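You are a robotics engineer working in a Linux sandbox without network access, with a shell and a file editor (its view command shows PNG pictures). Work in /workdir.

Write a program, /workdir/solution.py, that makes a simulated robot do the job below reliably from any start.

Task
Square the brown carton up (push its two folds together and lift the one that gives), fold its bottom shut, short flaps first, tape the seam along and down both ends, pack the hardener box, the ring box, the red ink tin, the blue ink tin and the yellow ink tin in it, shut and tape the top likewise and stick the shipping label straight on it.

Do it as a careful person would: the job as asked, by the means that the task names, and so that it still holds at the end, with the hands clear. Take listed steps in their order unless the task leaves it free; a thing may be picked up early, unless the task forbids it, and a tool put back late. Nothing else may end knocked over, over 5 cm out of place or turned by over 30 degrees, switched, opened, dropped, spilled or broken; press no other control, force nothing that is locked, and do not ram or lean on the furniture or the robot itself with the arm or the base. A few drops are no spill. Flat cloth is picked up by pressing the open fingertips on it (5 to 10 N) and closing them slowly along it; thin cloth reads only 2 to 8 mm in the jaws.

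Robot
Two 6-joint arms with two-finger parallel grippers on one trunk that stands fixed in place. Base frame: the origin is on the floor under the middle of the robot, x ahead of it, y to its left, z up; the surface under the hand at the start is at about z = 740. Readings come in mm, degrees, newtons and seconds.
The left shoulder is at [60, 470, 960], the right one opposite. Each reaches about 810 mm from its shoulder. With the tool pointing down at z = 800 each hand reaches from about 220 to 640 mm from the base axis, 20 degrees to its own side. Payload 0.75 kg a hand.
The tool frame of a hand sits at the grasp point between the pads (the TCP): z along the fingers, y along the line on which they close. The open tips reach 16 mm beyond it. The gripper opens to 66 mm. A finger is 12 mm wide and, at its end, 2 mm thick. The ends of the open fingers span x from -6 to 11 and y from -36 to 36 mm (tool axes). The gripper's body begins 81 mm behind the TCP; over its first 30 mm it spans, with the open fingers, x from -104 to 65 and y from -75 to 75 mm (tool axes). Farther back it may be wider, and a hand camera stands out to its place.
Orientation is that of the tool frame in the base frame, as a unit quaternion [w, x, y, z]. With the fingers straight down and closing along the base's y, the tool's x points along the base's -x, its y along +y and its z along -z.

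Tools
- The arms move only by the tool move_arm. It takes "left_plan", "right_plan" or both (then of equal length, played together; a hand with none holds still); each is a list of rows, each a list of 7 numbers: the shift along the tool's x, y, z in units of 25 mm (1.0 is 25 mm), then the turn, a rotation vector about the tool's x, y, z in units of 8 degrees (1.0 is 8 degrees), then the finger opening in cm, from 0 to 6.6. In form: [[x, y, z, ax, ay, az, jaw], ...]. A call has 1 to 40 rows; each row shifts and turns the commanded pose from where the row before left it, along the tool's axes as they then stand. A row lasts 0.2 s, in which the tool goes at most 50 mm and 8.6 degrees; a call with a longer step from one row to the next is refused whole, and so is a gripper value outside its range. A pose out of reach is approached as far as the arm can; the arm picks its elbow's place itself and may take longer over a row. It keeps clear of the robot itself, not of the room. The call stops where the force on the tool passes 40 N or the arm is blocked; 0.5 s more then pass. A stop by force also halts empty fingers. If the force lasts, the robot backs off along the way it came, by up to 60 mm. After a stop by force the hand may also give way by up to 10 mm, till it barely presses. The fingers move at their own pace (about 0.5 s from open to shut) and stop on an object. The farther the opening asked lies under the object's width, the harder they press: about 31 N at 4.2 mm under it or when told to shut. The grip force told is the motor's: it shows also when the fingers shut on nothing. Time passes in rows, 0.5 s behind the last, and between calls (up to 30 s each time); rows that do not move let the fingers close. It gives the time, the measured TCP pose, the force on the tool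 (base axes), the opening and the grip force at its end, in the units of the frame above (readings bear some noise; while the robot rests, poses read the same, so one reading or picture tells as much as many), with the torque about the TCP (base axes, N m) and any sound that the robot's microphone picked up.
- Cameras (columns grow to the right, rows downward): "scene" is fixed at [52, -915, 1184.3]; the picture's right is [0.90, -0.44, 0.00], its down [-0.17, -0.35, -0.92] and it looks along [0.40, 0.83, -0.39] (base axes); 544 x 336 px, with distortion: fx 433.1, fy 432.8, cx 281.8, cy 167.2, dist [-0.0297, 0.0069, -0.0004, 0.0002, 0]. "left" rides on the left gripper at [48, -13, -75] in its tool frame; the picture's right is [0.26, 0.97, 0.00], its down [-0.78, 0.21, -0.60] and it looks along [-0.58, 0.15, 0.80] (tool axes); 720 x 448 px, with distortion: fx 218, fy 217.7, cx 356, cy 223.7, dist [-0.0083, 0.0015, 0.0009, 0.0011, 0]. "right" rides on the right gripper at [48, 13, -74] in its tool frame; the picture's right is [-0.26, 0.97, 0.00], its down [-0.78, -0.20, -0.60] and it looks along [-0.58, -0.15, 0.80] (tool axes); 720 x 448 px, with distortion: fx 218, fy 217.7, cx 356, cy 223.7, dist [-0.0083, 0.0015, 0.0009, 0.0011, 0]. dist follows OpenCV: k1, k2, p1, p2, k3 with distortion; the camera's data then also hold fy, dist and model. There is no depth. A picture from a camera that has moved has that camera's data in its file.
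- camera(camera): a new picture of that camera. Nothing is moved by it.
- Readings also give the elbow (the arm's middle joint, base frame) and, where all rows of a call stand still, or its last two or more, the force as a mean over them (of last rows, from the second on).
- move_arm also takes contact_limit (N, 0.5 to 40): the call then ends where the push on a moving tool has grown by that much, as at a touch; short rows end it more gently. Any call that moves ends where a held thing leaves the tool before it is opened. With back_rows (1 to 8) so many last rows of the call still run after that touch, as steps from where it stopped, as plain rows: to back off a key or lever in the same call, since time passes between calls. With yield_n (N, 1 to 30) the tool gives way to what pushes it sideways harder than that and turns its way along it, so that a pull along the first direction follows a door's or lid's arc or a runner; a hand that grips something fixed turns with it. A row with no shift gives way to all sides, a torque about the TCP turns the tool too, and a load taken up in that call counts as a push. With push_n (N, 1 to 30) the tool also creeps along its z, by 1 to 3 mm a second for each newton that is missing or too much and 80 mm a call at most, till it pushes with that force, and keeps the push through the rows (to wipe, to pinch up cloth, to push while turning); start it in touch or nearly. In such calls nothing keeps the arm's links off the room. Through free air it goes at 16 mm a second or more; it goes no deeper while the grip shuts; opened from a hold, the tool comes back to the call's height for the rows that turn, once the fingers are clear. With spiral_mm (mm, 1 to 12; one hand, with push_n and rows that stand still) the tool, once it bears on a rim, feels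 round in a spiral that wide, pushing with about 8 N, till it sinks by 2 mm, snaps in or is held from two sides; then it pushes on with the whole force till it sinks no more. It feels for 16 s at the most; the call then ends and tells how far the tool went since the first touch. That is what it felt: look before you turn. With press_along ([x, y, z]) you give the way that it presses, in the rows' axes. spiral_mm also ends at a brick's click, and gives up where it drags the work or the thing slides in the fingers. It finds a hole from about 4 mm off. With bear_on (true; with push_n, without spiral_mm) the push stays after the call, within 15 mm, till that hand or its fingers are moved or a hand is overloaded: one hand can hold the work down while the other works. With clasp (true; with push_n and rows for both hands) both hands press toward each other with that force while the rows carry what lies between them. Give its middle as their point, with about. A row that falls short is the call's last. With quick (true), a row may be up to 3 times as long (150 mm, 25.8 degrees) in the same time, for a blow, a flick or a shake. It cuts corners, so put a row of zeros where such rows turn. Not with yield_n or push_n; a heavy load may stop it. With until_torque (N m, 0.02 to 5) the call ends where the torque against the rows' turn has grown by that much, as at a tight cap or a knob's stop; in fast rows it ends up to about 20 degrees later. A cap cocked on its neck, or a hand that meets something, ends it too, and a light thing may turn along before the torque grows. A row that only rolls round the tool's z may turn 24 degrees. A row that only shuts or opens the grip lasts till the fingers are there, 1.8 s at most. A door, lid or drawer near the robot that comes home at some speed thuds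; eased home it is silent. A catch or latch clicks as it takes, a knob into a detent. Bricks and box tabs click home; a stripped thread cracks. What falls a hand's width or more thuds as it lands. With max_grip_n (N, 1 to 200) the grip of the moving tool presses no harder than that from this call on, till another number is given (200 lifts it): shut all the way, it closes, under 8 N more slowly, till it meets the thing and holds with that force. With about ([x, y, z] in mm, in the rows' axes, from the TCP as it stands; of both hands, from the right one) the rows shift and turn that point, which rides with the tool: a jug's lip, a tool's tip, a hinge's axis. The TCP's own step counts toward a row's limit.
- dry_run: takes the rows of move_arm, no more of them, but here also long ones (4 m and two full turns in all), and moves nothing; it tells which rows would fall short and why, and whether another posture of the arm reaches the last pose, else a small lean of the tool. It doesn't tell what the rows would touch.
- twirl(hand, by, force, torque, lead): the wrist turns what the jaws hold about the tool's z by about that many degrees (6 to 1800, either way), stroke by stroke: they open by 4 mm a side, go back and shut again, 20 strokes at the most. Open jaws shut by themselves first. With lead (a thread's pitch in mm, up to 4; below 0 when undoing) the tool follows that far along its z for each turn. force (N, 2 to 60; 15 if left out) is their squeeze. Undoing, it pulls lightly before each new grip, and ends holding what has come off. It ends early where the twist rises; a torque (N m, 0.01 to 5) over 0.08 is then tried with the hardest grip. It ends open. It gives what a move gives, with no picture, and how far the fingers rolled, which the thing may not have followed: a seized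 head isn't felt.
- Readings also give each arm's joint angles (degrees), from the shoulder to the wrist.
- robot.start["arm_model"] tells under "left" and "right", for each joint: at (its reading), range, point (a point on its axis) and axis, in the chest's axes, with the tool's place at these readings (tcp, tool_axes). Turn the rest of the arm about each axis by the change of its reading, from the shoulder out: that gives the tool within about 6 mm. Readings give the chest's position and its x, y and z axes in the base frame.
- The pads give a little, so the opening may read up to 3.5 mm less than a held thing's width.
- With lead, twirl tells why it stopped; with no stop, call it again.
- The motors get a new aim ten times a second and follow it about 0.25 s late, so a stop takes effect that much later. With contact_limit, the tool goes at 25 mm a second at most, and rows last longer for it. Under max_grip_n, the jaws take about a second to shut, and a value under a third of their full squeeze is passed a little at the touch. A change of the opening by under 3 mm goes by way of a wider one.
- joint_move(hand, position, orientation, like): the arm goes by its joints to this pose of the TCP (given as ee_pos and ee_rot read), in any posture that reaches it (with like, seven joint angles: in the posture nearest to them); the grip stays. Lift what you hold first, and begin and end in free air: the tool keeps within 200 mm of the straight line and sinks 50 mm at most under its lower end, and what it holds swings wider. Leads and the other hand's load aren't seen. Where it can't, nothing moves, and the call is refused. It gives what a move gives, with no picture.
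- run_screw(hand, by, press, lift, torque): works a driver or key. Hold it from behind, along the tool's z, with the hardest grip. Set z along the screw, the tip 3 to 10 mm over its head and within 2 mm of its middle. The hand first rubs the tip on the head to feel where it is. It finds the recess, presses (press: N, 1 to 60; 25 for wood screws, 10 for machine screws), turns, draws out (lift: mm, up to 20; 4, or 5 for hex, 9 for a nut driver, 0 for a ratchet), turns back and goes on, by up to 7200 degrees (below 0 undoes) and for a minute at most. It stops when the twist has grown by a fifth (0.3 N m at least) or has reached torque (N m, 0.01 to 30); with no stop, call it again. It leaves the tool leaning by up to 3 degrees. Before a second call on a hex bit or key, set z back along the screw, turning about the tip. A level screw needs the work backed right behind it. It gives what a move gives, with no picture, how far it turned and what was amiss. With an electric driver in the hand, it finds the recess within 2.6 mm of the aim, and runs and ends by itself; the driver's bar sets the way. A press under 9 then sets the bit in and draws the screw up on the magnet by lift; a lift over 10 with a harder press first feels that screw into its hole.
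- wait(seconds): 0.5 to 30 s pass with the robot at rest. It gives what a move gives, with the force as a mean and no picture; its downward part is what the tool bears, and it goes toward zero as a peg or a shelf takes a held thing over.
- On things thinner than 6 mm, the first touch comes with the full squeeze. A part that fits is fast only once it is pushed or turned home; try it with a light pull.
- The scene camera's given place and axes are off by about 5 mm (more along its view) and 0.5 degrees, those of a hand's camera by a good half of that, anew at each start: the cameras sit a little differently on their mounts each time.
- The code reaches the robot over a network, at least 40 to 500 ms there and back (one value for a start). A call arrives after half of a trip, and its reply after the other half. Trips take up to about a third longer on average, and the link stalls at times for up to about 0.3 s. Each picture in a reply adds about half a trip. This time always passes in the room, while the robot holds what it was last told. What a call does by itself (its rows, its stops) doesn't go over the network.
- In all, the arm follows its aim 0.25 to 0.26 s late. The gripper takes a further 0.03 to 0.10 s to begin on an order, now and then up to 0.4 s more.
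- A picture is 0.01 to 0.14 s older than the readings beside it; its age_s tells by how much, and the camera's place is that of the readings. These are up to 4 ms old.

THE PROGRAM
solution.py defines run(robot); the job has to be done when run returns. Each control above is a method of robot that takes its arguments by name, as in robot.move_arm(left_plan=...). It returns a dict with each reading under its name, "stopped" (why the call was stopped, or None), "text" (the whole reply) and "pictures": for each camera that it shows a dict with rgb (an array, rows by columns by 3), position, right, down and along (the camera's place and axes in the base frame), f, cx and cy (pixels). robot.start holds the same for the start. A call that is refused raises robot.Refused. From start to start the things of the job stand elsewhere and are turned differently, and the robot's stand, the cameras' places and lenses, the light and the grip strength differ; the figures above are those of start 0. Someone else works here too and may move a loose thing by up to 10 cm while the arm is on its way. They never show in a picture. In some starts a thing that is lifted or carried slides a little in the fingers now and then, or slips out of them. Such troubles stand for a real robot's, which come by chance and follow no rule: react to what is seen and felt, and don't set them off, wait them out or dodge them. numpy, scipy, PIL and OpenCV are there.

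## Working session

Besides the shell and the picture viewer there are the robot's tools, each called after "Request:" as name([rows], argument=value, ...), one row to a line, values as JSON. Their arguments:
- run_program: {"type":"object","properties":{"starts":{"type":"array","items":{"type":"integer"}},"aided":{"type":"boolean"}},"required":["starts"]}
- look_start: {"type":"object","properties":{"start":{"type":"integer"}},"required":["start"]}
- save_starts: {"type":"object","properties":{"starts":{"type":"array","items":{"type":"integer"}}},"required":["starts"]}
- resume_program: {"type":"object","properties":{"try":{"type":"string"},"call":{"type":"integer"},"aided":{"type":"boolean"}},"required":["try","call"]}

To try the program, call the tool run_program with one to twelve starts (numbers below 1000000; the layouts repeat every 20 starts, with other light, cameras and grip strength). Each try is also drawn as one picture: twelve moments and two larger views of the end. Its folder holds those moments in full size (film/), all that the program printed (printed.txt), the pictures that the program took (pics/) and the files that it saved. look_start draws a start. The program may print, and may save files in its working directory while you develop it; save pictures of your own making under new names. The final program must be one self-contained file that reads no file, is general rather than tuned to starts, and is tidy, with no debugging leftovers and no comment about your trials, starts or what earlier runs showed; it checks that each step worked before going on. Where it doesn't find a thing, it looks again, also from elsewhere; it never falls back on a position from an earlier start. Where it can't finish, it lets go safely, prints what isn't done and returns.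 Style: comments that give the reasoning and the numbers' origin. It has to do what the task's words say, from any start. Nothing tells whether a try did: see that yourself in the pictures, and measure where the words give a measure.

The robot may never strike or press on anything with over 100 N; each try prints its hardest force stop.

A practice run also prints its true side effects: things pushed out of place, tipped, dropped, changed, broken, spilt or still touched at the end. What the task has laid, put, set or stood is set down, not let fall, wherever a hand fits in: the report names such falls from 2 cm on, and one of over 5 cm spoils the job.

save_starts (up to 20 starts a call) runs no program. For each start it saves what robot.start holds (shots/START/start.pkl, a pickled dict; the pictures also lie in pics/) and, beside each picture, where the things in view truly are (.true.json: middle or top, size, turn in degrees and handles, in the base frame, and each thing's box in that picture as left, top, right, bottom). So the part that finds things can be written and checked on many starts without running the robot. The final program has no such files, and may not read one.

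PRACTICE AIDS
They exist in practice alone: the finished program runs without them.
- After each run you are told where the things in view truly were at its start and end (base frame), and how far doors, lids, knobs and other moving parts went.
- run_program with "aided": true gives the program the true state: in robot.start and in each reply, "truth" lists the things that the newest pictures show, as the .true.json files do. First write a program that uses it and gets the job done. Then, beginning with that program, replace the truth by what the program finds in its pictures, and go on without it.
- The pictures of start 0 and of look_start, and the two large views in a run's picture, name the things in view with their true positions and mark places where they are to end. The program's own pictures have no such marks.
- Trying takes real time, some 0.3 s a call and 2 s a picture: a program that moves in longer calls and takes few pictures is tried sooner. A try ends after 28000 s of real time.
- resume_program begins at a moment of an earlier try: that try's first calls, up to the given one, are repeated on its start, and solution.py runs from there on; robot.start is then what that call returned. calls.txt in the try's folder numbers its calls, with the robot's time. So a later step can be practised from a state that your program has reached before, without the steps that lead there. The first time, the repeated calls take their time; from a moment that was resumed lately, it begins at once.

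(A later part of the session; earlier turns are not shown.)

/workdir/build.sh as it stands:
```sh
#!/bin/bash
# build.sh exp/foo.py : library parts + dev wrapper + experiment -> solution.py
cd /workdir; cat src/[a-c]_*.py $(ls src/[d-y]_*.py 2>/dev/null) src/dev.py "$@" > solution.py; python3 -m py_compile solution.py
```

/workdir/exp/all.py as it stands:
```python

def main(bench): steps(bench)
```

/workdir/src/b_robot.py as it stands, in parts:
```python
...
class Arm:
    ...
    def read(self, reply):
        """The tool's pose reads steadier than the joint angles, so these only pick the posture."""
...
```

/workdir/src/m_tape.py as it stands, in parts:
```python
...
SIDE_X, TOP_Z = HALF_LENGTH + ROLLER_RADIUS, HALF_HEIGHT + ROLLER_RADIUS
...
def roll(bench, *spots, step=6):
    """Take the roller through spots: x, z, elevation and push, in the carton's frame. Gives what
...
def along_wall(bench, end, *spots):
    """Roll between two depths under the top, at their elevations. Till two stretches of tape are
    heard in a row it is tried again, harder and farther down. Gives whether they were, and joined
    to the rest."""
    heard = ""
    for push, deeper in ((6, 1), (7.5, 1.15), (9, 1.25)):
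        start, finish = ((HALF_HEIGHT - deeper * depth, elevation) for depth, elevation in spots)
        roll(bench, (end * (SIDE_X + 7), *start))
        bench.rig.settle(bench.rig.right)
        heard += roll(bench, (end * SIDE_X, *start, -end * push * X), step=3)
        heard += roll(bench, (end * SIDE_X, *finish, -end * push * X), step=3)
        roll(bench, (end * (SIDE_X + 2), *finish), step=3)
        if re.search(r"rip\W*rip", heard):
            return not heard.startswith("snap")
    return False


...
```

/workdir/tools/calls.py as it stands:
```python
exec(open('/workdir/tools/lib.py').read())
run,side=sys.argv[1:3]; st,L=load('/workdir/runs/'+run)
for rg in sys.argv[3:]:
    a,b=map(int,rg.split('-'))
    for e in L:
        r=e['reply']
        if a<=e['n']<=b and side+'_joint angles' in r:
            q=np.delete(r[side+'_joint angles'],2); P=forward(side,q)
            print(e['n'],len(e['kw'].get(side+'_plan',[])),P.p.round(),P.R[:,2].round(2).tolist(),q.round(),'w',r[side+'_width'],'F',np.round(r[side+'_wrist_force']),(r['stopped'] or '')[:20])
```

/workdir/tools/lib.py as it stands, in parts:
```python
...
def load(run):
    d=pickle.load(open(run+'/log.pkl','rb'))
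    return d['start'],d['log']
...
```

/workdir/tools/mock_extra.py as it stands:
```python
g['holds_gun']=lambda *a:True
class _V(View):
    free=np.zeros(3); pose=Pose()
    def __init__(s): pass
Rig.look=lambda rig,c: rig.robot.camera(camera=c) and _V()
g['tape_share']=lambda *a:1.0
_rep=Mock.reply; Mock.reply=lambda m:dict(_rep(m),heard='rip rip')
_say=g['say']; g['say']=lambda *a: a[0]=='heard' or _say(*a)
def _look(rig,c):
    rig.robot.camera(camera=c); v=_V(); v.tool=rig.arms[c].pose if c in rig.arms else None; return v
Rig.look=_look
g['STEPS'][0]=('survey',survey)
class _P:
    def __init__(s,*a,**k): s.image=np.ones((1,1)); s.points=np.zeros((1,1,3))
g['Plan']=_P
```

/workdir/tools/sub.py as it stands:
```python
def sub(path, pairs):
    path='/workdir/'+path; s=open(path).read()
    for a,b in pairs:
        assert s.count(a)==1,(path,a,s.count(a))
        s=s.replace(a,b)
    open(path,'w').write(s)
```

```bash
cd /workdir && cat src/k_turn.py src/l_flaps.py
```

```text
# ----------------------------------------------------------------------------------------------
# Turning the carton: it is too wide for the jaws, so both hands clasp it by opposite walls.
# ----------------------------------------------------------------------------------------------

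CLASP = 8.0     # N; the empty carton weighs about 1
LIFT = 22.0     # the arms hang up to 10 mm low when stretched
# Of four fingertips only two might bear, and the carton would swing about them. Three all bear.
CLASP_JAWS = {"left": 0.0, "right": OPEN}


def on_wall(carton, k, roll, lean):
    """The fingertips on the middle of a wall. They hold up to a lean of 35 degrees."""
    corner = HEEL if lean > 0 else TOE
    tool = touching((PAD - corner)[0] * Z, axes(-X * cos(lean) - Z * sin(lean), -Z), corner)
    return carton.wall(k) @ Pose(R=rot_x(roll)) @ tool


def tilt_of(carton, axis):
    """Its place, and by how much it is turned from upright about one of its own level axes."""
    yaw = wrap(atan2(*(carton.pose.R @ axis)[1::-1]) - atan2(*axis[1::-1]))
    return vec(*carton.pose.p[:2], yaw), rotvec(rot_z(-yaw) @ carton.pose.R) @ axis


def turning(carton, start, tilt, axis, place):
    """The carton at even stages of a turn about one of its axes that ends upright at a place.
    On the way it swerves from the robot's stand."""
    stages = []
    for part in np.linspace(0, 1, max(round(abs(tilt) / 15), 4) + 1):
        stage = carton.at(*(start + part * (place - start)), rot(axis, (1 - part) * tilt), LIFT)
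        while 0 < part < 1 and gap_of_blocks(stage.blocks, [STAND_BLOCK]) < 20:
            stage.pose = stage.pose.moved(4 * X)
        stages.append(stage)
    return stages


def clasp_options(bench, arm, k, stages, rolls, leans):
    """Room, roll, first and last lean, and joint angles for one hand to take a wall through stages."""
    blocks, options = bench.blocks(bench.carton), []
    stages = stages[::len(stages) // 6 + 1]
    for roll, (first, last) in product(rolls, leans):
        poses = [on_wall(stage, k, roll, lean) for stage, lean in zip(stages, np.linspace(first, last, len(stages)))]
        before, after = (poses[i].moved(25 * stages[i].wall(k).R[:, 0] - LIFT * Z) for i in (0, -1))
        room, q = ease(arm, [before, *poses, after], blocks, CLASP_JAWS[arm.side])
        options.append((min(room, 20) - abs(roll) / 30 - (abs(first) + abs(last)) / 20, roll, first, last, q))
    return options


def turn_plan(bench, stages, walls, rolls, leans):
    """The room for a turn, the stages, and each hand's wall and way to clasp it."""
    gap = gap_of_blocks([part for stage in [*stages[1:], stages[-1].at(*stages[-1].place)] for part in stage.blocks],
                        [STAND_BLOCK, *bench.blocks(bench.carton)])
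    if gap < 0:
        return gap - 50, stages, None
    clasps = {side: (k, *roomiest(clasp_options(bench, bench.rig.arms[side], k, stages, rolls, leans)))
              for side, k in walls.items()}
    return min(gap, *(clasp[1] for clasp in clasps.values())), stages, clasps


def sight_turned(bench, axis):
    """If the carton has slipped in the clasp, it lies tipped about the same axis."""
    carton = bench.carton

    def tipped(numbers):
        return carton.but(shear=numbers[4]).at(*numbers[:3], rot(axis, numbers[3]))

    try:
        bench.sight_standing()
    except Trouble:
        tilts = (90, 60) if axis is X else (90, -90, 180)
        bench.sight_carton(tipped, [[*carton.place, tilt, 0] for tilt in tilts], [30, 30, 8, 6, 5])


def turn_over(bench, axis, stages, clasps):
    """Gives whether the carton then stands upright."""
    rig, ways, outward, start = bench.rig, {}, {}, {}
    for side, (k, _, roll, first, last, q) in clasps.items():
        way = [Press(on_wall(stage, k, roll, lean), -CLASP * stage.wall(k).R[:, 0])
               for stage, lean in zip(stages, np.linspace(first, last, len(stages)))]
        ways[side] = [Press(way[0].moved(-LIFT * Z), way[0].force), *way, Press(way[-1].moved(-LIFT * Z), way[-1].force)]
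        outward[side] = stages[-1].wall(k).R[:, 0]
        start[side] = q - rig.arms[side].error(q)
        rig.grip(rig.arms[side], CLASP_JAWS[side])
    travel(rig, bench.blocks(), **start)
    if not bench.carton_stayed():
        return False
    rig.move(step=10, **{side: way[0].moved(-1.5 * way[0].force) for side, way in ways.items()})
    rig.settle(rig.left, rig.right)
    rig.move(step=5, **{side: [way[0].moved(0), way[0]] for side, way in ways.items()})
    tell("clasp")
    rig.move(step=15, turn=4, **{side: way[1:-1] for side, way in ways.items()})
    tell("over")
    rig.move(step=4, **{side: [way[-1], way[-1].moved(0), way[-1].moved(25 * outward[side])] for side, way in ways.items()})
    bench.carton = stages[-1].at(*stages[-1].place)
    note("place", (bench.carton.place,))
    sight_turned(bench, axis)
    return abs(tilt_of(bench.carton, axis)[1]) < 1


def move_carton(bench, place):
    """Carry the standing carton to a place."""
    for _ in range(3):
        stages = turning(bench.carton, bench.carton.place, 0, Y, place)
        plans = [turn_plan(bench, stages, walls, range(-60, 61, 15), [(20, 20), (33, 33)]) for walls in (FLANK_OF, END_OF)]
        if turn_over(bench, Y, *best(plans, "move the carton", -3)):
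            return


def stand_on_end(bench):
    """Roll the squared carton on to its top flaps, so that its bottom is up."""
    carton, options = bench.carton.but(shear=0.0), []
    next_place = taping_place(bench, carton)
    for place in product((320, 350, 380, 405), (-95, -75, -50), (-72, -62)):
        standing = carton.at(*place)
        room = min(footing(bench, standing), pinch_plan(bench, [standing, carton.at(*next_place)])[0])
        options.append((room - np.linalg.norm(place - vec(350, -70, -66)) / 15, place))
    for _ in range(4):
        plans = []
        for room, place in sorted(options, reverse=True)[:8]:
            plan = turn_plan(bench, turning(carton, *tilt_of(bench.carton, X), X, place), END_OF,
                             range(-75, 76, 15), [(lean, lean) for lean in (18, 25, 31)])
            plans.append((min(room, plan[0]) + room / 10, *plan[1:]))
        if turn_over(bench, X, *best(plans, "stand the carton on end", -3)):
            return
    raise Trouble("the carton could not be stood on end")


# ----------------------------------------------------------------------------------------------
# Folding the flaps of the end that is up
# ----------------------------------------------------------------------------------------------

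PINCH_DEPTH = 32.0


def footing(bench, carton):
    """How far a standing carton is from all else; a corner may jut 50 mm over the table's edge."""
    feet = [carton.pose @ vec(x * HALF_LENGTH, y * HALF_WIDTH, 0) for x in (-1, 1) for y in (-1, 1)]
    return min(gap_of_blocks(carton.blocks, [STAND_BLOCK, *bench.blocks(bench.carton)]), min(map(bench.inset, feet)) + 50)


def astride(carton, k, lean, x, z):
    """The jaws across an end wall, their middle x outside its crease and their tips z above it.
    The hand leans along the wall, which lifts its camera over the long flaps."""
    azimuth = 90 * np.sign(lean)
    return carton.wall(k) @ touching(vec(x, 0, SHORT_HINGE + z) - 8 * heading(azimuth), attitude(abs(lean), azimuth, azimuth))


def pinch_plan(bench, stages):
    """The room to pinch both end walls and take the carton through stages, and for each hand
    its lean and its joint angles at the start."""
    blocks, plan = bench.blocks(bench.carton), {}
    for side, k in END_OF.items():
        options = []
        for lean in (14, 22, 30, -14, -22, -30):
            poses = [astride(stages[0], k, lean, 62, 55), astride(stages[0], k, lean, -20, 20),
                     *(astride(stage, k, lean, -20, -PINCH_DEPTH) for stage in stages), astride(stages[-1], k, lean, -20, 35)]
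            room, q = ease(bench.rig.arms[side], poses, blocks)
            options.append((min(room, 22) - abs(lean) / 8, lean, q))
        plan[side] = roomiest(options)
    return min(choice[0] for choice in plan.values()), {side: choice[1:] for side, choice in plan.items()}


def fold_short_flaps(bench, place):
    """A flap keeps only about 55 % of a bend. So each is folded in with the inner finger and then
    pinched against its wall, to 165 degrees, after which it rests shut. While they have hold of
    the walls, the hands slide the carton to a place. Gives whether both pinches were felt."""
    rig, carton = bench.rig, bench.carton.but(shear=bench.carton.shear / 2)
    stages = [carton.but(shear=0.0).at(*(carton.place + part * (place - carton.place))) for part in np.linspace(0, 1, 4)]
    plan, = best([pinch_plan(bench, stages)], "fold the short flaps", -6)

    def go(spots, push=0.0, **options):
        rig.move(**{side: [Press(astride(stage, END_OF[side], lean, x, z), -push * Z) for stage, x, z in spots]
                    for side, (lean, _) in plan.items()}, **options)

    rig.left.jaw = rig.right.jaw = OPEN
    travel(rig, bench.blocks(), **{side: q - rig.arms[side].error(q) for side, (_, q) in plan.items()})
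    if not bench.carton_stayed():
        return False
    go([(carton, 55, 55)])
    rig.settle(rig.left, rig.right)
    go([(carton, 35 - 55 * sin(a - 4), 55 * cos(a - 4)) for a in range(0, 91, 15)] + [(stages[0], -24, -PINCH_DEPTH)], step=9)
    tell("in")
    for opening in (45, 28, 14, 14):        # wall and flap form a wedge that would squeeze the hands up
        rig.left.jaw = rig.right.jaw = opening
        go([(stages[0], 3 - opening / 2, -PINCH_DEPTH)], 2.0, step=4, max_grip_n=15)
    tell("pinched")
    pinched = all(8 < arm.width < 28 for arm in rig.arms.values())
    go([(stage, -3, 2 - PINCH_DEPTH) for stage in stages[1:]], 2.0, step=8, turn=3)
    tell("carried")
    rig.left.jaw = rig.right.jaw = OPEN
    go([(stages[-1], -20, 4 - PINCH_DEPTH), (stages[-1], -20, 35)], step=7, max_grip_n=200)
    bench.carton = stages[-1].but(upper=[90, 90, *carton.upper[2:]])
    bench.sight_standing((15, 15, 5, 5))
    return pinched


def on_long_flap(carton, k, angle, way, R):
    """The shut fingertips on a long flap, to bend it in (way 1) or out (-1), which takes 0.27 N m."""
    flap, radius = carton.flap(k, angle), 66 - abs(angle) / 9
    push = way * 270 / radius * (way * (angle - carton.upper[k]) > 5)
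    return Press(touching(flap @ vec(4 * way, 0, radius), R), -push * flap.R[:, 0])


def long_flap_plan(bench, carton, angle):
    """The room to bend both long flaps to an angle, and for each hand its attitude and first joint angles."""
    blocks, plan, others, way = bench.blocks(bench.carton), {}, None, np.sign(angle)
    for side, k in FLANK_OF.items():
        arm, outward, options = bench.rig.arms[side], carton.wall(k).yaw, []
        for lean, swerve, spin in product((35, 50) if way > 0 else (12, 24), (0, -30, 30, -55, 55), (180, 135, 225, 0)):
            R = attitude(lean, outward + swerve, outward + swerve + spin)
            poses = [on_long_flap(carton, k, there, way, R) for there in (carton.upper[k] - 24 * way, angle / 2, angle)]
            room, q = ease(arm, poses, blocks, 0, others=others)
            room = min(room, gap_to_blocks(arm_balls(side, q, 0), carton.blocks) + 8)
            options.append((min(room, 18) - abs(swerve) / 30 - abs(spin - 180) / 90, R, q, poses[-1 if way > 0 else 0]))
        *plan[side], inmost = roomiest(options)
        others = arm_balls(side, inverse(side, inmost, plan[side][2]), 0)
    return min(choice[0] for choice in plan.values()), {side: choice[1:] for side, choice in plan.items()}


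def bend_long_flaps(bench, angle):
    """Both at once, so that the two pushes cancel. They spring back nearly halfway."""
    rig, carton, way = bench.rig, bench.carton, np.sign(angle)
    plan, = best([long_flap_plan(bench, carton, angle)], "bend the long flaps", -6)

    def goals(angles):
        return {side: [on_long_flap(carton, FLANK_OF[side], there, way, R) for there in angles(carton.upper[FLANK_OF[side]])]
                for side, (R, _) in plan.items()}

    for arm in rig.arms.values():
        rig.grip(arm, 0)
    travel(rig, bench.blocks(), **{side: q - rig.arms[side].error(q) for side, (_, q) in plan.items()})
    if not bench.carton_stayed():
        return
    rig.settle(rig.left, rig.right)
    rig.work(**goals(lambda now: np.linspace(now - 2 * way, angle, abs(angle) // 11 + 1)))
    tell("bent")
    rig.move(step=10, **{side: [back.moved(0), off.moved(20 * Z)]
                         for side, (back, off) in goals(lambda now: (angle - 29 * way, angle - 64 * way)).items()})
    bench.carton = carton.but(upper=[*carton.upper[:2], *[0.66 * angle - 10 * way] * 2])
    bench.sight_standing((1, 1, 15, 15))
```

```bash
cd /workdir && cat > tmp/e.py <<'EOF'
exec(open('tools/sub.py').read())
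sub('src/m_tape.py', [('        roll(bench, (end * (SIDE_X + 2), *finish), step=3)','        heard += roll(bench, (end * (SIDE_X + 2), *finish), step=3)')])
EOF
python3 tmp/e.py; awk -F'[][ ]' '$2>=568 && $2<=605' runs/082_start51/dev.txt | grep -v -E " \. (work|look)" | cut -c1-150; cat src/h_survey.py | sed -n 95,260p
```

```text
[568 1107s]  . carton 0.97 [363.  -3. -20.  -0.   1.   0. -27. -25.]
[568 1107s] seen: L err[-0.8  0.9 -1.7] F[ 6. -8.  3.] w66 R err[-4.4 -1.4  4. ] F[-0. -0. -0.] w66
[568 1107s]  . ring box 0.81 [ 33.9 -29.9 -44.8]
[568 1107s]  . red ink tin 0.67 [-25.  -48.1 -45.8]
[568 1107s]  . blue ink tin 0.50 [-22.2   2.8 -45.8]
[568 1107s]  . yellow ink tin 0.39 [ 20.3  48.6 -45.8]
[568 1107s]  . hardener box 0.85 [-13.7 -11.   -6.8]
[568 1107s] CHECKPOINT packed wall=1012
[568 1107s]  . tape the carton 13.49 [370. -90. -28.]
[568 1107s]  . fold the short flaps 18.25
[572 1120s]  . carton still 0.73 [-0.4 -1.5  0.1]
[576 1130s] in: L err[-0.7 -2.4  2.8] F[-1. -2.  5.] w66 R err[ 8.2 -0.3 14.1] F[3. 1. 7.] w66
[580 1135s] pinched: L err[ 8.4 -0.6  1.3] F[ 7. -7.  0.] w46 R err[-7.7  9.5  5.4] F[-7. -2.  5.] w15
[581 1137s] stopped: stopped in row 5 (right hand): the held thing left the tool; the commanded pose is now the measured one
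[582 1140s] carried: L err[4.8 3.4 7. ] F[-3.  6.  1.] w16 R err[1.2 9.  5.5] F[ 5.  4. -3.] w15
[587 1147s]  . carton 0.91 [372. -87. -30.   0.  94.  90. -26. -24.]
[587 1147s] seen: L err[0.9 7.5 8.5] F[ 2. -2.  0.] w66 R err[-1.1  2.8  9.6] F[4. 1. 1.] w66
[587 1147s]  . tape the carton 13.49 [370. -90. -28.]
[587 1147s]  . fold the short flaps 18.78
[591 1159s]  . carton still 0.77 [-1.3 -1.3  0.6]
[595 1168s] in: L err[-2.1 -0.5  1.6] F[-2.  1.  3.] w66 R err[4.2 2.1 6.7] F[1. 1. 2.] w66
[599 1173s] stopped: stopped in row 1 (left hand): the held thing left the tool; the commanded pose is now the measured one
[599 1173s] pinched: L err[0. 0. 0.] F[ 5. -7. -2.] w14 R err[0. 0. 0.] F[-6. -3.  2.] w15
[600 1175s] carried: L err[ 3.  -0.3 -2. ] F[-1.  5. -1.] w14 R err[-1.4  2.9  0.3] F[ 2.  4. -0.] w15
[605 1181s]  . carton 0.90 [368. -91. -29.   1.  94.  90. -26. -24.]
[605 1181s] seen: L err[-0.3 -0.9  3.4] F[ 2. -4.  0.] w66 R err[-2.3 -3.5  4.2] F[5. 0. 1.] w66
[605 1181s] CHECKPOINT short2 wall=1090
[605 1181s]  . bend the long flaps 17.00
        self.tins = [ink_tin(paint) for paint in ("red", "blue", "yellow")]
        self.items = [self.ring_box, *self.tins, self.hardener]
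        self.carton, self.gun, self.feeder, self.leaflet = flat_carton(), TapeGun(), label_feeder(), leaflet()
        self.table = None
        self.false_alarm = False            # the last look took the carton for moved, and a better one did not
        self.gun_home = None                # where the gun lay
        self.gun_fallen = False             # it has slipped out of the hand since it lay there
        self.gun_hangs = 0                  # the hold, while it hangs by its tail
        self.gun_grip = None                # the tool in the held gun's frame
        self.gun_shift = np.zeros(3)        # how far the loaded hand is off its reading
        self.tails_heard = None             # of a strip that is laid but not yet looked at
        self.in_hand = self.item_grasp = None       # the item in the left hand, and the tool in its frame
        self.packed = []
        self.label_grip, self.label_laid = None, False

    def blocks(self, *without):
        things = [self.carton, self.gun, self.feeder, self.leaflet, *self.items]
        return [part for thing in things if thing.pose and thing not in (*without, *self.packed, self.in_hand) for part in thing.blocks]

    def inset(self, point):
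        """How far a point lies inside the table's near and left edges."""
        x, y, _ = self.table.inv() @ point
        return min(x, -y)

    def survey(self):
        rig, views = self.rig, []
        for places in zip(*SURVEY.values()):
            travel(rig, UNKNOWN, **{side: Pose(place[:3], attitude(*place[3:])) for side, place in zip(SIDES, places)})
            views += [rig.look(side) for side in SIDES]
        views.append(rig.look("scene"))
        whiten(rig, views)
        place, _ = Plan(views, "card", TABLE + 10).match(FLAT, self.carton.yaws)
        place, agreement = calibrate(rig, views, place)
        note("calibration", (agreement,))
        if agreement < 0.75:
            raise Trouble("the flat carton was not seen clearly")
        self.carton.pose, self.table = on_table(*place), table_corner(views)
        rig.left.fixtures = [*ROBOT_BLOCKS, block(self.table, (-900, 900), (WALL, WALL + 200), (0, 900))]
        # The gun and the red tin share a colour, as do the leaflet's pictures and the carton.
        left, right, back = dict(y=(-250, 560)), dict(x=(130, 850), y=(-850, -250)), dict(x=(place[0] + 170, 950))
        for thing, area in [(self.leaflet, back), (self.feeder, left), (self.gun, right), *[(i, left) for i in self.items]]:
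            thing.pose, agreement = thing.sought(views, **area)
            if agreement < 0.35:
                self.find(thing, **area)
        self.gun_home = self.gun.pose

    def viewpoint(self, arm, target, azimuth, lean, distance, others=None, sight=None):
        """Joint angles at which a hand's camera looks at a point, from about the given side."""
        options, blocks = [], self.blocks()
        for swerve, tilt, spin, nearer in product((0, -30, 30, -60, 60), (0, -15, 15), range(0, 360, 90), (0, 60)):
            R = attitude(lean + tilt, azimuth + swerve, azimuth + swerve + spin)
            R, way = (R, R @ SIGHT) if sight is None else (R @ axes(sight, X).T, R[:, 2])
            pose = touching(target - (distance - nearer) * way, R, arm.eye.p)
            room, q = ease(arm, [pose], blocks, held=arm.held, others=others)
            cost = (abs(swerve) + 2 * abs(tilt) + nearer / 2 + spin % 180 / 3 + np.abs(q - arm.q).max() / 5) / 20
            options.append((min(room, 20) - cost, q))
        return best(options, "look", -10)[0]

    def view_from(self, arm, target, azimuth, lean, distance):
        others = balls_of(self.rig.right if arm is self.rig.left else self.rig.left)
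        travel(self.rig, self.blocks(), **{arm.side: self.viewpoint(arm, target, azimuth, lean, distance, others)})
        return self.rig.look(arm.side)

    def find(self, thing, **area):
        """Look for a thing from several sides, round where it was last seen."""
        middle = thing.blocks[0][0].p
        arm = self.rig.left if middle[1] > -50 else self.rig.right
        area = area or dict(x=(middle[0] - 220, middle[0] + 220), y=(middle[1] - 300, middle[1] + 300))
        views, found = [self.rig.look("scene")] if arm is self.rig.right else [], []
        if arm.held is None:
            arm.jaw = OPEN
        for swerve, lean in ((0, 30), (70, 30), (-70, 30), (0, 5), (140, 20)):
            with suppress(Trouble):
                views.append(self.view_from(arm, middle, homeward(arm, middle) + swerve, lean, 380))
                pose, agreement = thing.sought(views, self.blocks(thing), **area)
                note("find", (agreement, pose))
                found.append((agreement, pose))
                if agreement > thing.sure:
                    break
                if agreement > 0.35:
                    thing.pose = pose
                    middle = thing.blocks[0][0].p
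        if roomiest(found[-3:])[0] < min(thing.sure, 0.5):
            raise Trouble(f"the {thing.name} was not found")
        thing.pose = roomiest(found[-3:])[1]

    def stayed(self, thing, views, within=8.0):
        """Bring a thing's pose up to date from close by. False if it is not where it was."""
        before = thing.pose
        pose, agreement = thing.fitted(views, before, self.blocks(thing))
        note(thing.name, (agreement, pose.p - before.p))
        if agreement < 0.4:
            self.find(thing)
            return False
        thing.pose = pose
        return np.linalg.norm(pose.p - before.p) < within and abs(wrap(pose.yaw - before.yaw)) < within

    def views_round(self, target, swerves=(0, 40), lean=40, distance=400):
        """Pictures of a point from all three cameras, the hands' so far round from their shoulders.
        A hand that holds the tape gun stays where it is."""
        rig, ends = self.rig, {}
        others = balls_of(rig.right) if rig.right.load else None
        for arm, swerve in zip(rig.arms.values(), swerves):
            if not arm.load:
                ends[arm.side] = self.viewpoint(arm, target, homeward(arm, target) + swerve, lean, distance, others)
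                others = balls_of(arm, ends[arm.side])
        travel(rig, self.blocks(), **ends)
        for arm in rig.arms.values():
            if arm.held is None and arm.jaw < OPEN:
                rig.grip(arm, OPEN)
        return [rig.look(camera) for camera in rig.mounts]

    def sight_carton(self, model, starts, spread, views=()):
        """Find the numbers, near one of the starts, for which model(numbers) is the carton as it
        now stands. Unless the given views show that, the hands go and look, and the place where they
        see most card is tried too: the first two numbers shift the carton."""
        def solids(numbers):
            return [corners(part) for part in model(numbers).blocks]

        self.carton = model(starts[0])
        blocks = [STAND_BLOCK, *self.blocks(self.carton)]
        for swerves in (None, (0, 40), (-40, 80))[not views:]:
            if swerves:
                views = [*views, *self.views_round(self.carton.pose.p, swerves)]
                plan = Plan(views, "card", self.carton.pose.p[2], x=(130, 620), y=(-450, 450), blocks=blocks)
                middle = np.median(plan.points[plan.image > plan.image.max() - 0.4], axis=0)
                starts = [*starts, starts[-1] + np.pad((middle - model(starts[-1]).pose.p)[:2], (0, len(spread) - 2))]
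            for rough, start in product((False, True), starts):
                guess = cover_best(views, "taped card", solids, start, 3 * np.array(spread)) if rough else start
                numbers, agreement = fit(lambda numbers: [(views, "taped card", solids(numbers))], guess, spread, blocks)
                note("carton", (agreement, numbers))
                if agreement > 0.62:
                    self.carton = model(numbers)
                    return numbers
        raise Trouble("the carton does not stand as it should")

    def sight_standing(self, flaps=(3, 3, 3, 3), views=()):
        """Bring the standing carton up to date; `flaps` is how uncertain its upper flaps' angles are."""
        carton = self.carton

        def model(numbers):
            return carton.but(pose=Pose((*numbers[:2], carton.pose.p[2]), rot_z(numbers[2])),
                              shear=numbers[3], upper=numbers[4:])

        self.sight_carton(model, [[*carton.place, carton.shear, *carton.upper]], [20, 20, 8, 4, *flaps], views)
        tell("seen")
        return self.carton

    def carton_stayed(self, views=None):
        """A last look before the carton is touched, good to about 5 mm. False, with the carton
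        found anew, if it is not where it was."""
        carton, views = self.carton, views or [self.rig.look(camera) for camera in self.rig.mounts]
        if isinstance(carton, Thing):
            return self.stayed(carton, views, within=13)

        def model(numbers):
            return carton.but(pose=carton.pose.moved([*numbers[:2], 0]).turned(rot_z(numbers[2])))

        numbers, agreement = fit(lambda numbers: [(views, "taped card", [corners(part) for part in model(numbers).blocks])],
                                 np.zeros(3), [10, 10, 4], [STAND_BLOCK, *self.blocks(carton)], reaches=(15, 9, 5, 4))
        note("carton still", (agreement, numbers))
        if agreement > 0.45 and np.linalg.norm(numbers * (1, 1, 2)) < 8 or self.false_alarm:
            self.false_alarm = False
            return True
        self.false_alarm = np.linalg.norm(self.sight_carton(model, [np.zeros(3)], [30, 30, 8])) < 6
        return False
```

```bash
cd /workdir && cat src/g_things.py
```

```text
# ----------------------------------------------------------------------------------------------
# The things on the table
# ----------------------------------------------------------------------------------------------

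def slab(x, y, z):
    return corners(block(Pose(), x, y, z))


def flat_solids():
    """The flat carton. Its frame sits on the table under the middle of the front wall, x from the
    left fold (-110) to the right one (270). The two end walls slope by 2 degrees. Its dark cut
    edges make it look 0.8 mm larger all round than it is."""
    solids, rim = [], 0.8 * CUBE * (1, 1, 0)
    for left, length, z, rise, hinge in ((-110, 220, 0, 0, LONG_HINGE), (50, 220, 8.8, 0, LONG_HINGE),
                                         (-110, 160, 3.5, 5.3, SHORT_HINGE), (110, 160, 0, 5.3, SHORT_HINGE)):
        frame = Pose((left, 0, z), rot_y(-atan2(rise, length)))
        solids += [frame @ (slab((0, length), (-hinge, hinge), (0, BOARD)) + rim),
                   frame @ (slab((BOARD, length - BOARD), (-hinge - FLAP, hinge + FLAP), (0, BOARD)) + rim)]
    return solids


FLAT = flat_solids()


class Thing:
    """A rigid thing. `looks` lists its paints, each with the solids that wear it; `body` lists
    the extents of the blocks that it fills, in the frame `lean`; `cue` is a stricter paint to
    search the table for. Its frame sits under it, on what it stands on."""

    sure = 0.4      # the share of its outline that must be seen

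    def __init__(self, name, looks, body, yaws=(0,), cue=None, lean=Pose()):
        self.name, self.looks, self.body, self.yaws, self.cue, self.lean = name, looks, body, yaws, cue, lean
        self.pose = None

    @property
    def blocks(self):
        return [block(self.pose @ self.lean, *extents) for extents in self.body]

    @property
    def place(self):
        return vec(*self.pose.p[:2], self.pose.yaw)

    @property
    def size(self):
        return np.ptp(np.array(self.body, float), axis=(0, 2))

    def parts(self, views, pose):
        """Its looks, each with the views that can show it when it lies at about a pose."""
        return [(views, *look) for look in self.looks]

    def fitted(self, views, pose, blocks=(), spread=(15, 15, 0, 0, 0, 10), **options):
        """Its pose near a given one, and how well that agrees with the views. `spread` is how far
        it may lie off along and about the base's axes."""
        spread = np.array(spread, float) * [1, 1, 1, 1, 1, len(self.yaws) > 1]
        free, looks = spread > 0, self.parts(views, pose)

        def placed(numbers):
            change = np.zeros(6)
            change[free] = numbers
            return pose.moved(change[:3]).turned(from_rotvec(change[3:]))

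        def parts(numbers):
            return [(seeing, paint, [placed(numbers) @ solid for solid in solids]) for seeing, paint, solids in looks]

        numbers, agreement = fit(parts, np.zeros(free.sum()), spread[free], [STAND_BLOCK, *blocks], **options)
        return placed(numbers), agreement

    def sought(self, views, blocks=(), **area):
        """Its pose anywhere in an area of the table, and how well that agrees with the views."""
        paint, solids = self.looks[0]
        height = np.mean([solid[:, 2].max() if np.ptp(solid[:, 2]) < 50 else solid[:, 2].mean() for solid in solids])
        place, _ = Plan(views, self.cue or paint, TABLE + height, blocks=blocks, **area).match(solids, self.yaws, rim=12)
        return self.fitted(views, on_table(*place), blocks, reaches=(15, 9, 5, 4))


def flat_carton():
    return Thing("carton", [("card", FLAT)], [((-110, 270), (-130.5, 130.5), (0, 12.3))], range(-180, 0, 3))


def small_box(name, paint, length, width, height):
    extents = (-length / 2, length / 2), (-width / 2, width / 2), (0, height)
    return Thing(name, [(paint, [slab(*extents)])], [extents], range(-90, 90, 6))


def ink_tin(paint):
    """51 mm across and 40 high; its lid is coloured out to a radius of 22.5."""
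    body = [((-x, x), (-y, y), (0, 40)) for x, y in ((25.5, 10), (19.5, 19.5), (10, 25.5))]
    return Thing(f"{paint} ink tin", [(paint, [drum(0, 0, 22.5, [40])])], body, cue={"blue": "bright blue"}.get(paint))


HUB, ROLL = drum(-105.5, 59, 36.5, [55.3]), drum(-105.5, 59, 54.6, [7, 55.5])
# The gun's handle with its rounded edges, and the part of it that a hand that holds it sees.
HANDLE, HANDLE_FRONT = (np.vstack([corner + 4 * SPHERE for corner in slab((end, -166), (26.6, 40.4), (18.4, 40))])
                        for end in (-288, -250))
STRIP = np.array([(x, y, z) for x, y in np.linspace((-57, 84), (-25, 21), 4) for z in (7, 31, 55.5)])      # to the roller
GUN_INSIDES = [("red", np.array([(x, 34, z) for x in range(-283, -165, 23) for z in (23, 36)])),
               ("tape", np.vstack([drum(-105.5, 59, 47, [14, 48])[::3], STRIP[1::3]]))]


class TapeGun(Thing):
    """It lies on its side plate, with the roller over the origin and the handle toward -x."""

    sure = 0.68     # on a wrong side, its handle and a part of its roll give up to 0.58

    def __init__(self):
        body = [((-160, -51), (5, 113), (0, 58)), ((-292, -160), (23, 45), (0, 46)), ((-60, 12), (-12, 40), (0, 56))]
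        super().__init__("tape gun", [("red", [HUB, HANDLE])], body, range(-180, 180, 5))

    def parts(self, views, pose):
        facing = [view for view in views if (pose.inv() @ view.pose.p)[2] > 75]
        return [(facing, "red", [HUB, HANDLE]), ([view for view in views if view not in facing], "red", [HANDLE]),
                (views, "taped card", [ROLL, STRIP])]

    def fitted(self, views, pose, blocks=(), **options):
        plate = [block(pose, x, y, (0, 3)) for x, y in (((-172, -70), (18, 74)), ((-70, 0), (3, 40)))]
        return super().fitted(views, pose, [*blocks, *plate], **options)

    def sought(self, views, blocks=(), **area):
        """After a fall it may lie on any side or lean on something."""
        options = [super().sought(views, blocks, **area)[::-1]]
        for side in range(0, 360, 90) if options[0][0] < self.sure else ():
            pose = self.strewn(views, side, **area)
            for reaches in ((15, 9), (9, 5, 4)):
                pose, agreement = self.fitted(views, pose, blocks, spread=(20, 20, 20, 8, 8, 8), reaches=reaches)
            options.append((agreement - 0.05, pose))
        note("gun options", [option[0] for option in options])
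        return roomiest(options)[::-1]

    @staticmethod
    def strewn(views, side, x, y):
        """Roughly how it lies, if on about that side. Guns are strewn with their handles on lines of
        sight to red pixels; those whose insides show their colours best are strewn round again."""
        chance, middle, places = np.random.default_rng(0), HANDLE.mean(0), [[np.mean(x), np.mean(y), TABLE]]
        for view in views:
            red = np.argwhere(view.paint("red") * view.free > 0.5)[:, ::-1]
            places += [view.at_height(chance.choice(red, 40), TABLE + z) for z in range(10, 200, 6) if len(red)]
        places = np.vstack(places)
        places = places[(x[0] < places[:, 0]) & (places[:, 0] < x[1]) & (y[0] < places[:, 1]) & (places[:, 1] < y[1])]
        guns = np.column_stack([places, chance.normal((0, 0, side), (360, 20, 0), (len(places), 3))])
        for scatter in np.geomspace(14, 2, 10):
            turns, score = Rotation.from_euler("ZYX", guns[:, 3:], degrees=True).as_matrix(), 0
            for view, (paint, inside) in product(views, GUN_INSIDES):
                # The gun's other colour or its grey plate may be in the way; that does not count against it.
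                worth = (view.paint(paint) + view.paint("red") + view.paint("taped card") - 1) * view.free
                points = guns[:, None, :3] + (inside - middle) @ turns.transpose(0, 2, 1)
                pixels, eye = view.project(points), middle + (view.pose.p - guns[:, None, :3]) @ turns
                crossing = inside + (eye - inside) * inside[:, 2:] / (inside - eye)[..., 2:]
                covered = (eye[..., 2] < 0) & (np.abs(crossing[..., :2] - (-86, 42)) < (86, 32)).all(-1)
                shown = np.maximum(sample(worth, pixels) * view.inside(pixels), covered - 1.0)
                score += np.where(points[..., 2] > TABLE, shown, -1).mean(1)
            good = np.argsort(score)[-60:]
            pose = touching(guns[good[-1], :3], turns[good[-1]], middle)
            guns = chance.normal(np.repeat(guns[good], 20, axis=0), scatter * vec(1, 1, 1, 0.5, 0.5, 0))
        return pose


def label_feeder():
    """The origin lies under the label's middle; the label's free end points along -y."""
    deck = [slab((-59, -38), (-27, 79), (75, 75)), slab((38, 59), (-27, 79), (75, 75)), slab((-59, 59), (57, 79), (75, 75))]
    return Thing("label feeder", [("dark", deck), ("light", [slab((-38, 38), (-57, 57), (75, 75))])],
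                 [((-60, 60), (-33, 85), (0, 75)), ((-38, 38), (-57, -33), (73, 77))], range(-180, 180, 5))


def leaflet():
    """A card that leans back by 28 degrees from the origin, known by its two lowest pictures."""
    face = Pose(R=rot_y(-62))
    pictures = [face @ slab((13, 80), (-148, -56), (0, 0)),
                face @ [(87, 115, 0), (67, 54, 0), (41, 54, 0), (14, 85, 0), (36, 146, 0), (62, 146, 0)]]
    return Thing("leaflet", [("taped card", pictures)], [((0, 305), (-210, 210), (-150, 5))], range(-30, 31, 4), lean=face)
```

```bash
cd /workdir && cat > tmp/a.py <<'EOF'
import pickle,glob,numpy as np
for f in sorted(glob.glob('runs/0[5-8]*_start*/log.pkl')):
    try: L=pickle.load(open(f,'rb'))['log']
    except Exception: continue
    prev=None
    for e in L:
        r=e['reply']
        if 'left_width' not in r: continue
        if prev:
            for s in ('left','right'):
                pl=e['kw'].get(s+'_plan')
                if prev[s+'_width']>18 and prev[s+'_grip_force']>8 and r[s+'_width']<6 and r[s+'_grip_force']>5:
                    print(f[5:17],e['n'],s,'w',prev[s+'_width'],np.round(prev[s+'_ee_pos']),np.round(r[s+'_ee_pos']),(r['stopped'] or '')[:18],len(pl or []),r.get('heard'))
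        prev=r
EOF
python3 tmp/a.py; grep -l -i "slip\|left the tool" runs/0[5-8]*/printed.txt | tr '\n' ' '; ls -d runs/0[5-8]*_start* | wc -l
```

```text
064_start23/ 709 right w 21.8 [ 552. -740. 1358.] [ 506. -572.  888.] stopped in row 18  18 thud
065_start26/ 530 right w 21.8 [ 396. -604.  888.] [ 580. -416. 1000.] stopped in row 32  40 None
075_start8/l 45 right w 21.6 [ 654. -332.  827.] [ 581. -488.  921.] stopped in row 12  19 None
082_start38/ 520 right w 21.8 [ 352. -578.  760.] [ 350. -581.  843.]  8 None
082_start52/ 599 right w 22.4 [ 394. -291. 1140.] [ 489. -467.  958.] stopped in row 40  40 thud
runs/064_start23/printed.txt runs/065_start26/printed.txt runs/069_start10/printed.txt runs/070_start33/printed.txt runs/082_start38/printed.txt runs/082_start52/printed.txt 62
```

```bash
cd /workdir && cat runs/082_start52/printed.txt runs/069_start10/printed.txt runs/070_start33/printed.txt | cut -c1-200; grep -n -B6 -A22 "TROUBLE" runs/082_start52/dev.txt | grep -v -E " \. (work|look)" | sed -n 26,70p | cut -c1-190
```

```text
Trouble: an arm was stopped on its way (stopped in row 9 (left hand): the held thing left the tool; the commanded pose is now the measured one).
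Trouble: the left arm does not reach that far.
Trouble: an arm was stopped on its way (stopped in row 40 (right hand): the held thing left the tool; the commanded pose is now the measured one).
done
done
Trouble: an arm was stopped on its way (stopped in row 10 (right hand): the force on the tool passed its limit at 40 N (the readings are from after the stop); the commanded pose is now the measured on
Trouble: the tape gun slipped out of the hand.
Trouble: an arm was stopped on its way (stopped in row 20 (right hand): the arm was blocked; the commanded pose is now the measured one).
Trouble: an arm was stopped on its way (stopped in row 35 (right hand): the held thing left the tool; the commanded pose is now the measured one).
Trouble: there is no room to pick the tape gun up.
Trouble: there is no room to pick the tape gun up.
Trouble: there is no room to pick the tape gun up.
Trouble: there is no room to pick the tape gun up.
Not done: taping the top, sticking the label on, putting the tape gun back.
--
201-[398 740s]  . red ink tin 1.00 [-21.8 -52.5 -45.8]
202-[398 740s]  . take blue ink tin 14.13
203-[400 744s]  . blue ink tin 0.83 [0.4 0.3 0. ]
204-[406 753s]  . way in 9.92 2.00 134.89
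205-[410 757s]  . held 0.85 [0.8 0.2 0.8] -2.32
206-[410 757s]  . carton still 0.88 [-0.4 -0.2  0.3]
207:[417 771s] TROUBLE line  done pack pack_item set_down move <run_path>.Trouble: the left arm does not reach that far
210-[424 778s]  . carton 0.90 [405.  15. -17.  -2.   0.   0. -25. -26.]
211-[424 778s] seen: L err[-4.7 -0.5 -2.1] F[ 0.  0. -1.] w66 R err[-1.5 -0.8 -7.4] F[-4.  0. -1.] w66
212-[424 778s]  . ring box 0.50 [ 43.9 -33.1 -44.8]
213-[424 778s]  . red ink tin 1.00 [-21.8 -52.5 -45.8]
214-[424 778s]  . pack the carton -0.46
215-[424 778s]  . take blue ink tin 12.00
216-[426 782s]  . blue ink tin 0.71 [2.8 2.2 0. ]
217-[430 789s]  . way in 12.71 8.00 119.91
218-[434 791s]  . held 0.94 [ 0.4 -0.2  0.1] -0.80
219-[434 791s]  . carton still 0.89 [-0.5 -0.1  0.1]
221-[445 809s]  . carton 0.91 [405.  15. -17.  -2.   0.   0. -25. -27.]
222-[445 809s] seen: L err[ 0.6 -1.3 -2. ] F[ 1. -0. -2.] w66 R err[ 0.5 -0.8 -5.5] F[-2. -1. -0.] w66
223-[445 809s]  . ring box 0.56 [ 44.1 -33.5 -44.8]
224-[445 809s]  . red ink tin 1.00 [-22.  -53.  -45.8]
225-[445 809s]  . blue ink tin 1.00 [-24.3   1.7 -45.8]
226-[445 809s]  . take yellow ink tin 12.42
227-[447 814s]  . yellow ink tin 0.91 [-0.5 -2.2  0. ]
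228-[453 823s]  . way in 6.31 32.00 -119.86
229-[457 831s]  . held 0.96 [1.6 0.3 1.4] 0.39
--
317-[594 1068s] [-126.  -12.   34.]: L err[-1.2  1.2 -1.4] F[-1.  0. 21.] w66 R err[1.4 0.1 0.6] F[-6.  4. -2.] w23
318-[595 1070s] [-128.  -12.   34.]: L err[-1.2  1.2 -1.4] F[-1.  2. 22.] w66 R err[ 5.9 -0.  -4.2] F[-2.  8. -5.] w23
319-[596 1076s] heard snap
320-[596 1076s] [-186.  119.   80.]: L err[-1.2  1.2 -1.4] F[-1.  2. 20.] w66 R err[-4.6  0.2  6.1] F[-2. -8. -8.] w23
321-[599 1092s] stopped: stopped in row 40 (right hand): the held thing left the tool; the commanded pose is now the measured one
322-[599 1092s] heard thud
323:[599 1092s] TROUBLE line  done tape_end put_gun_back travel follow <run_path>.Trouble: an arm was stopped on its way (stopped in row 40 (right hand): the held thing left the tool; the co
325-[605 1101s]  . gun options 0.89
326-[605 1101s]  . find 0.89 P[ 612. -331.  740.]z[0.0, 0.0, 1.0]y91
327-[605 1101s]  . pick the tape gun up 15.00 0 180 0 [-118.7   23.1  291. ] [-11.  41.  64.   0.  75.  78.]
328-[608 1108s]  . tape gun 0.81 [ 3.5 -1.4  0. ]
329-[615 1126s]  . lay the tape gun down 19.50 P[ 591. -571.  740.]z[0.0, 0.0, 1.0]y15 [-13.  13.  71.  -0.  95. 152.]
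331-[624 1153s]  . gun options 0.81
332-[624 1153s]  . find 0.81 P[ 593. -571.  740.]z[0.0, 0.0, 1.0]y15
333-[627 1160s]  . tape gun 0.63 [-2.5 -4.2  0. ]
334-[635 1171s]  . gun in hand 0.97 [-206.7   33.    22.1] 54.79 [126.7  33.4 163.4] [-1.3 -4.2  1.7]
335-[638 1175s]  . gun in hand 0.90 [-206.3   33.1   21.8] 55.06 [126.   33.2 163.6] [-1.3 -4.2  1.7]
```

```bash
cd /workdir && grep -n -B4 -A14 "TROUBLE" runs/082_start52/dev.txt | grep -v -E " \. (work)" | sed -n 1,20p | cut -c1-190; n=$(grep -m1 TROUBLE runs/082_start52/dev.txt | sed 's/\[\([0-9]*\).*/\1/'); python3 tools/calls.py 082_start52 left $((n-3))-$((n+4)) | cut -c1-150
```

```text
4-[25 41s]  . take red ink tin 14.34
5-[27 58s]  . red ink tin 0.96 [-1.6 -0.7  0. ]
6-[32 66s]  . put the red ink tin aside 27.71 P[400. 325. 740.]z[0.0, 0.0, 1.0]y0 [  23.   15.  114.   -0.   51. -157.]
7-[33 69s] stopped: stopped in row 9 (left hand): the held thing left the tool; the commanded pose is now the measured one
8:[33 69s] TROUBLE line  done clear_space put_aside travel follow <run_path>.Trouble: an arm was stopped on its way (stopped in row 9 (left hand): the held thing left the tool; the commanded
9-[37 73s]  . look 18.51 [ 18. -48. 140.   4.  58.  -8.]
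10-[39 79s]  . find 1.00 P[417. 173. 740.]z[0.0, 0.0, 1.0]y0
11-[39 79s]  . take blue ink tin 14.23
12-[41 83s]  . blue ink tin 0.71 [-1.1 -2.6  0. ]
13-[48 93s]  . put the blue ink tin aside 28.45 P[385. 325. 740.]z[0.0, 0.0, 1.0]y60 [ 24.  13. 117.  -0.  50. -96.]
14-[50 95s]  . held 0.88 [1.1 0.6 2.6] -2.15
15-[58 106s]  . take red ink tin 13.28
16-[60 110s]  . red ink tin 0.54 [ 1.8 -0.   0. ]
17-[65 118s]  . put the red ink tin aside 28.28 P[505. 370. 740.]z[0.0, 0.0, 1.0]y150 [ 13.  29.  91.  -0.  60. -17.]
18-[67 120s]  . held 0.84 [-0.5  0.2  1.2] -3.08
19-[75 132s]  . take ring box 12.99
20-[77 135s]  . ring box 0.98 [ 0.7 -1.2  0. ]
21-[85 146s]  . put the ring box aside 23.33 P[415. 415. 740.]z[0.0, 0.0, 1.0]y144 [ -1.   8. 137.  61.  20. -93.]
22-[87 149s]  . held 1.00 [0.3 0.  1.1] 0.03
--
30 4 [366.  53. 779.] [0.03, 0.01, -1.0] [  54.   46.   74.   -2.   60. -124.] w 66.0 F [-0. -1.  2.] 
31 1 [367.  53. 778.] [0.03, 0.01, -1.0] [  54.   46.   74.   -2.   60. -124.] w 50.2 F [ 1. -1.  5.] 
32 5 [366.  53. 836.] [0.02, 0.02, -1.0] [  54.   40.   72.   -2.   68. -125.] w 50.2 F [-0. -1. -4.] 
33 9 [398. 319. 843.] [-0.0, -0.01, -1.0] [  24.   16.  114.    0.   50. -157.] w 14.3 F [-4.  2.  0.] stopped in row 9 (le
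34 1 [398. 319. 842.] [-0.0, -0.01, -1.0] [  24.   16.  114.    1.   50. -157.] w 0.0 F [ 2. -0.  0.] 
35 0 [398. 319. 842.] [-0.0, -0.01, -1.0] [  24.   16.  114.    1.   50. -157.] w 0.0 F [ 1. -0. -1.] 
36 1 [398. 319. 842.] [-0.0, -0.01, -1.0] [  24.   16.  114.    1.   50. -157.] w 65.8 F [ 0.  0. -0.] 
37 1 [401. 319. 871.] [0.0, -0.01, -1.0] [  24.   13.  112.    0.   56. -157.] w 65.8 F [-0.  0. -3.] 
```

```bash
cd /workdir && ./build.sh exp/all.py && timeout 300 python3 tools/mock.py -q 3 2>&1 | tail -4 | cut -c1-200
```

```text
    low: slide the carton along -0.1
    ERR run main steps done tape_end tape_seam sight_roller tape_aside paint AttributeError: '_V' object has no attribute 'paints'. Did you mean: 'paint'?
3 mock: robot time 310 s, 134 calls, 51 pics, cpu 18.9 s
```

```bash
cd /workdir && grep -n "sight_gun" tools/mock.py | cut -c1-220
```

```text
(no output)
```

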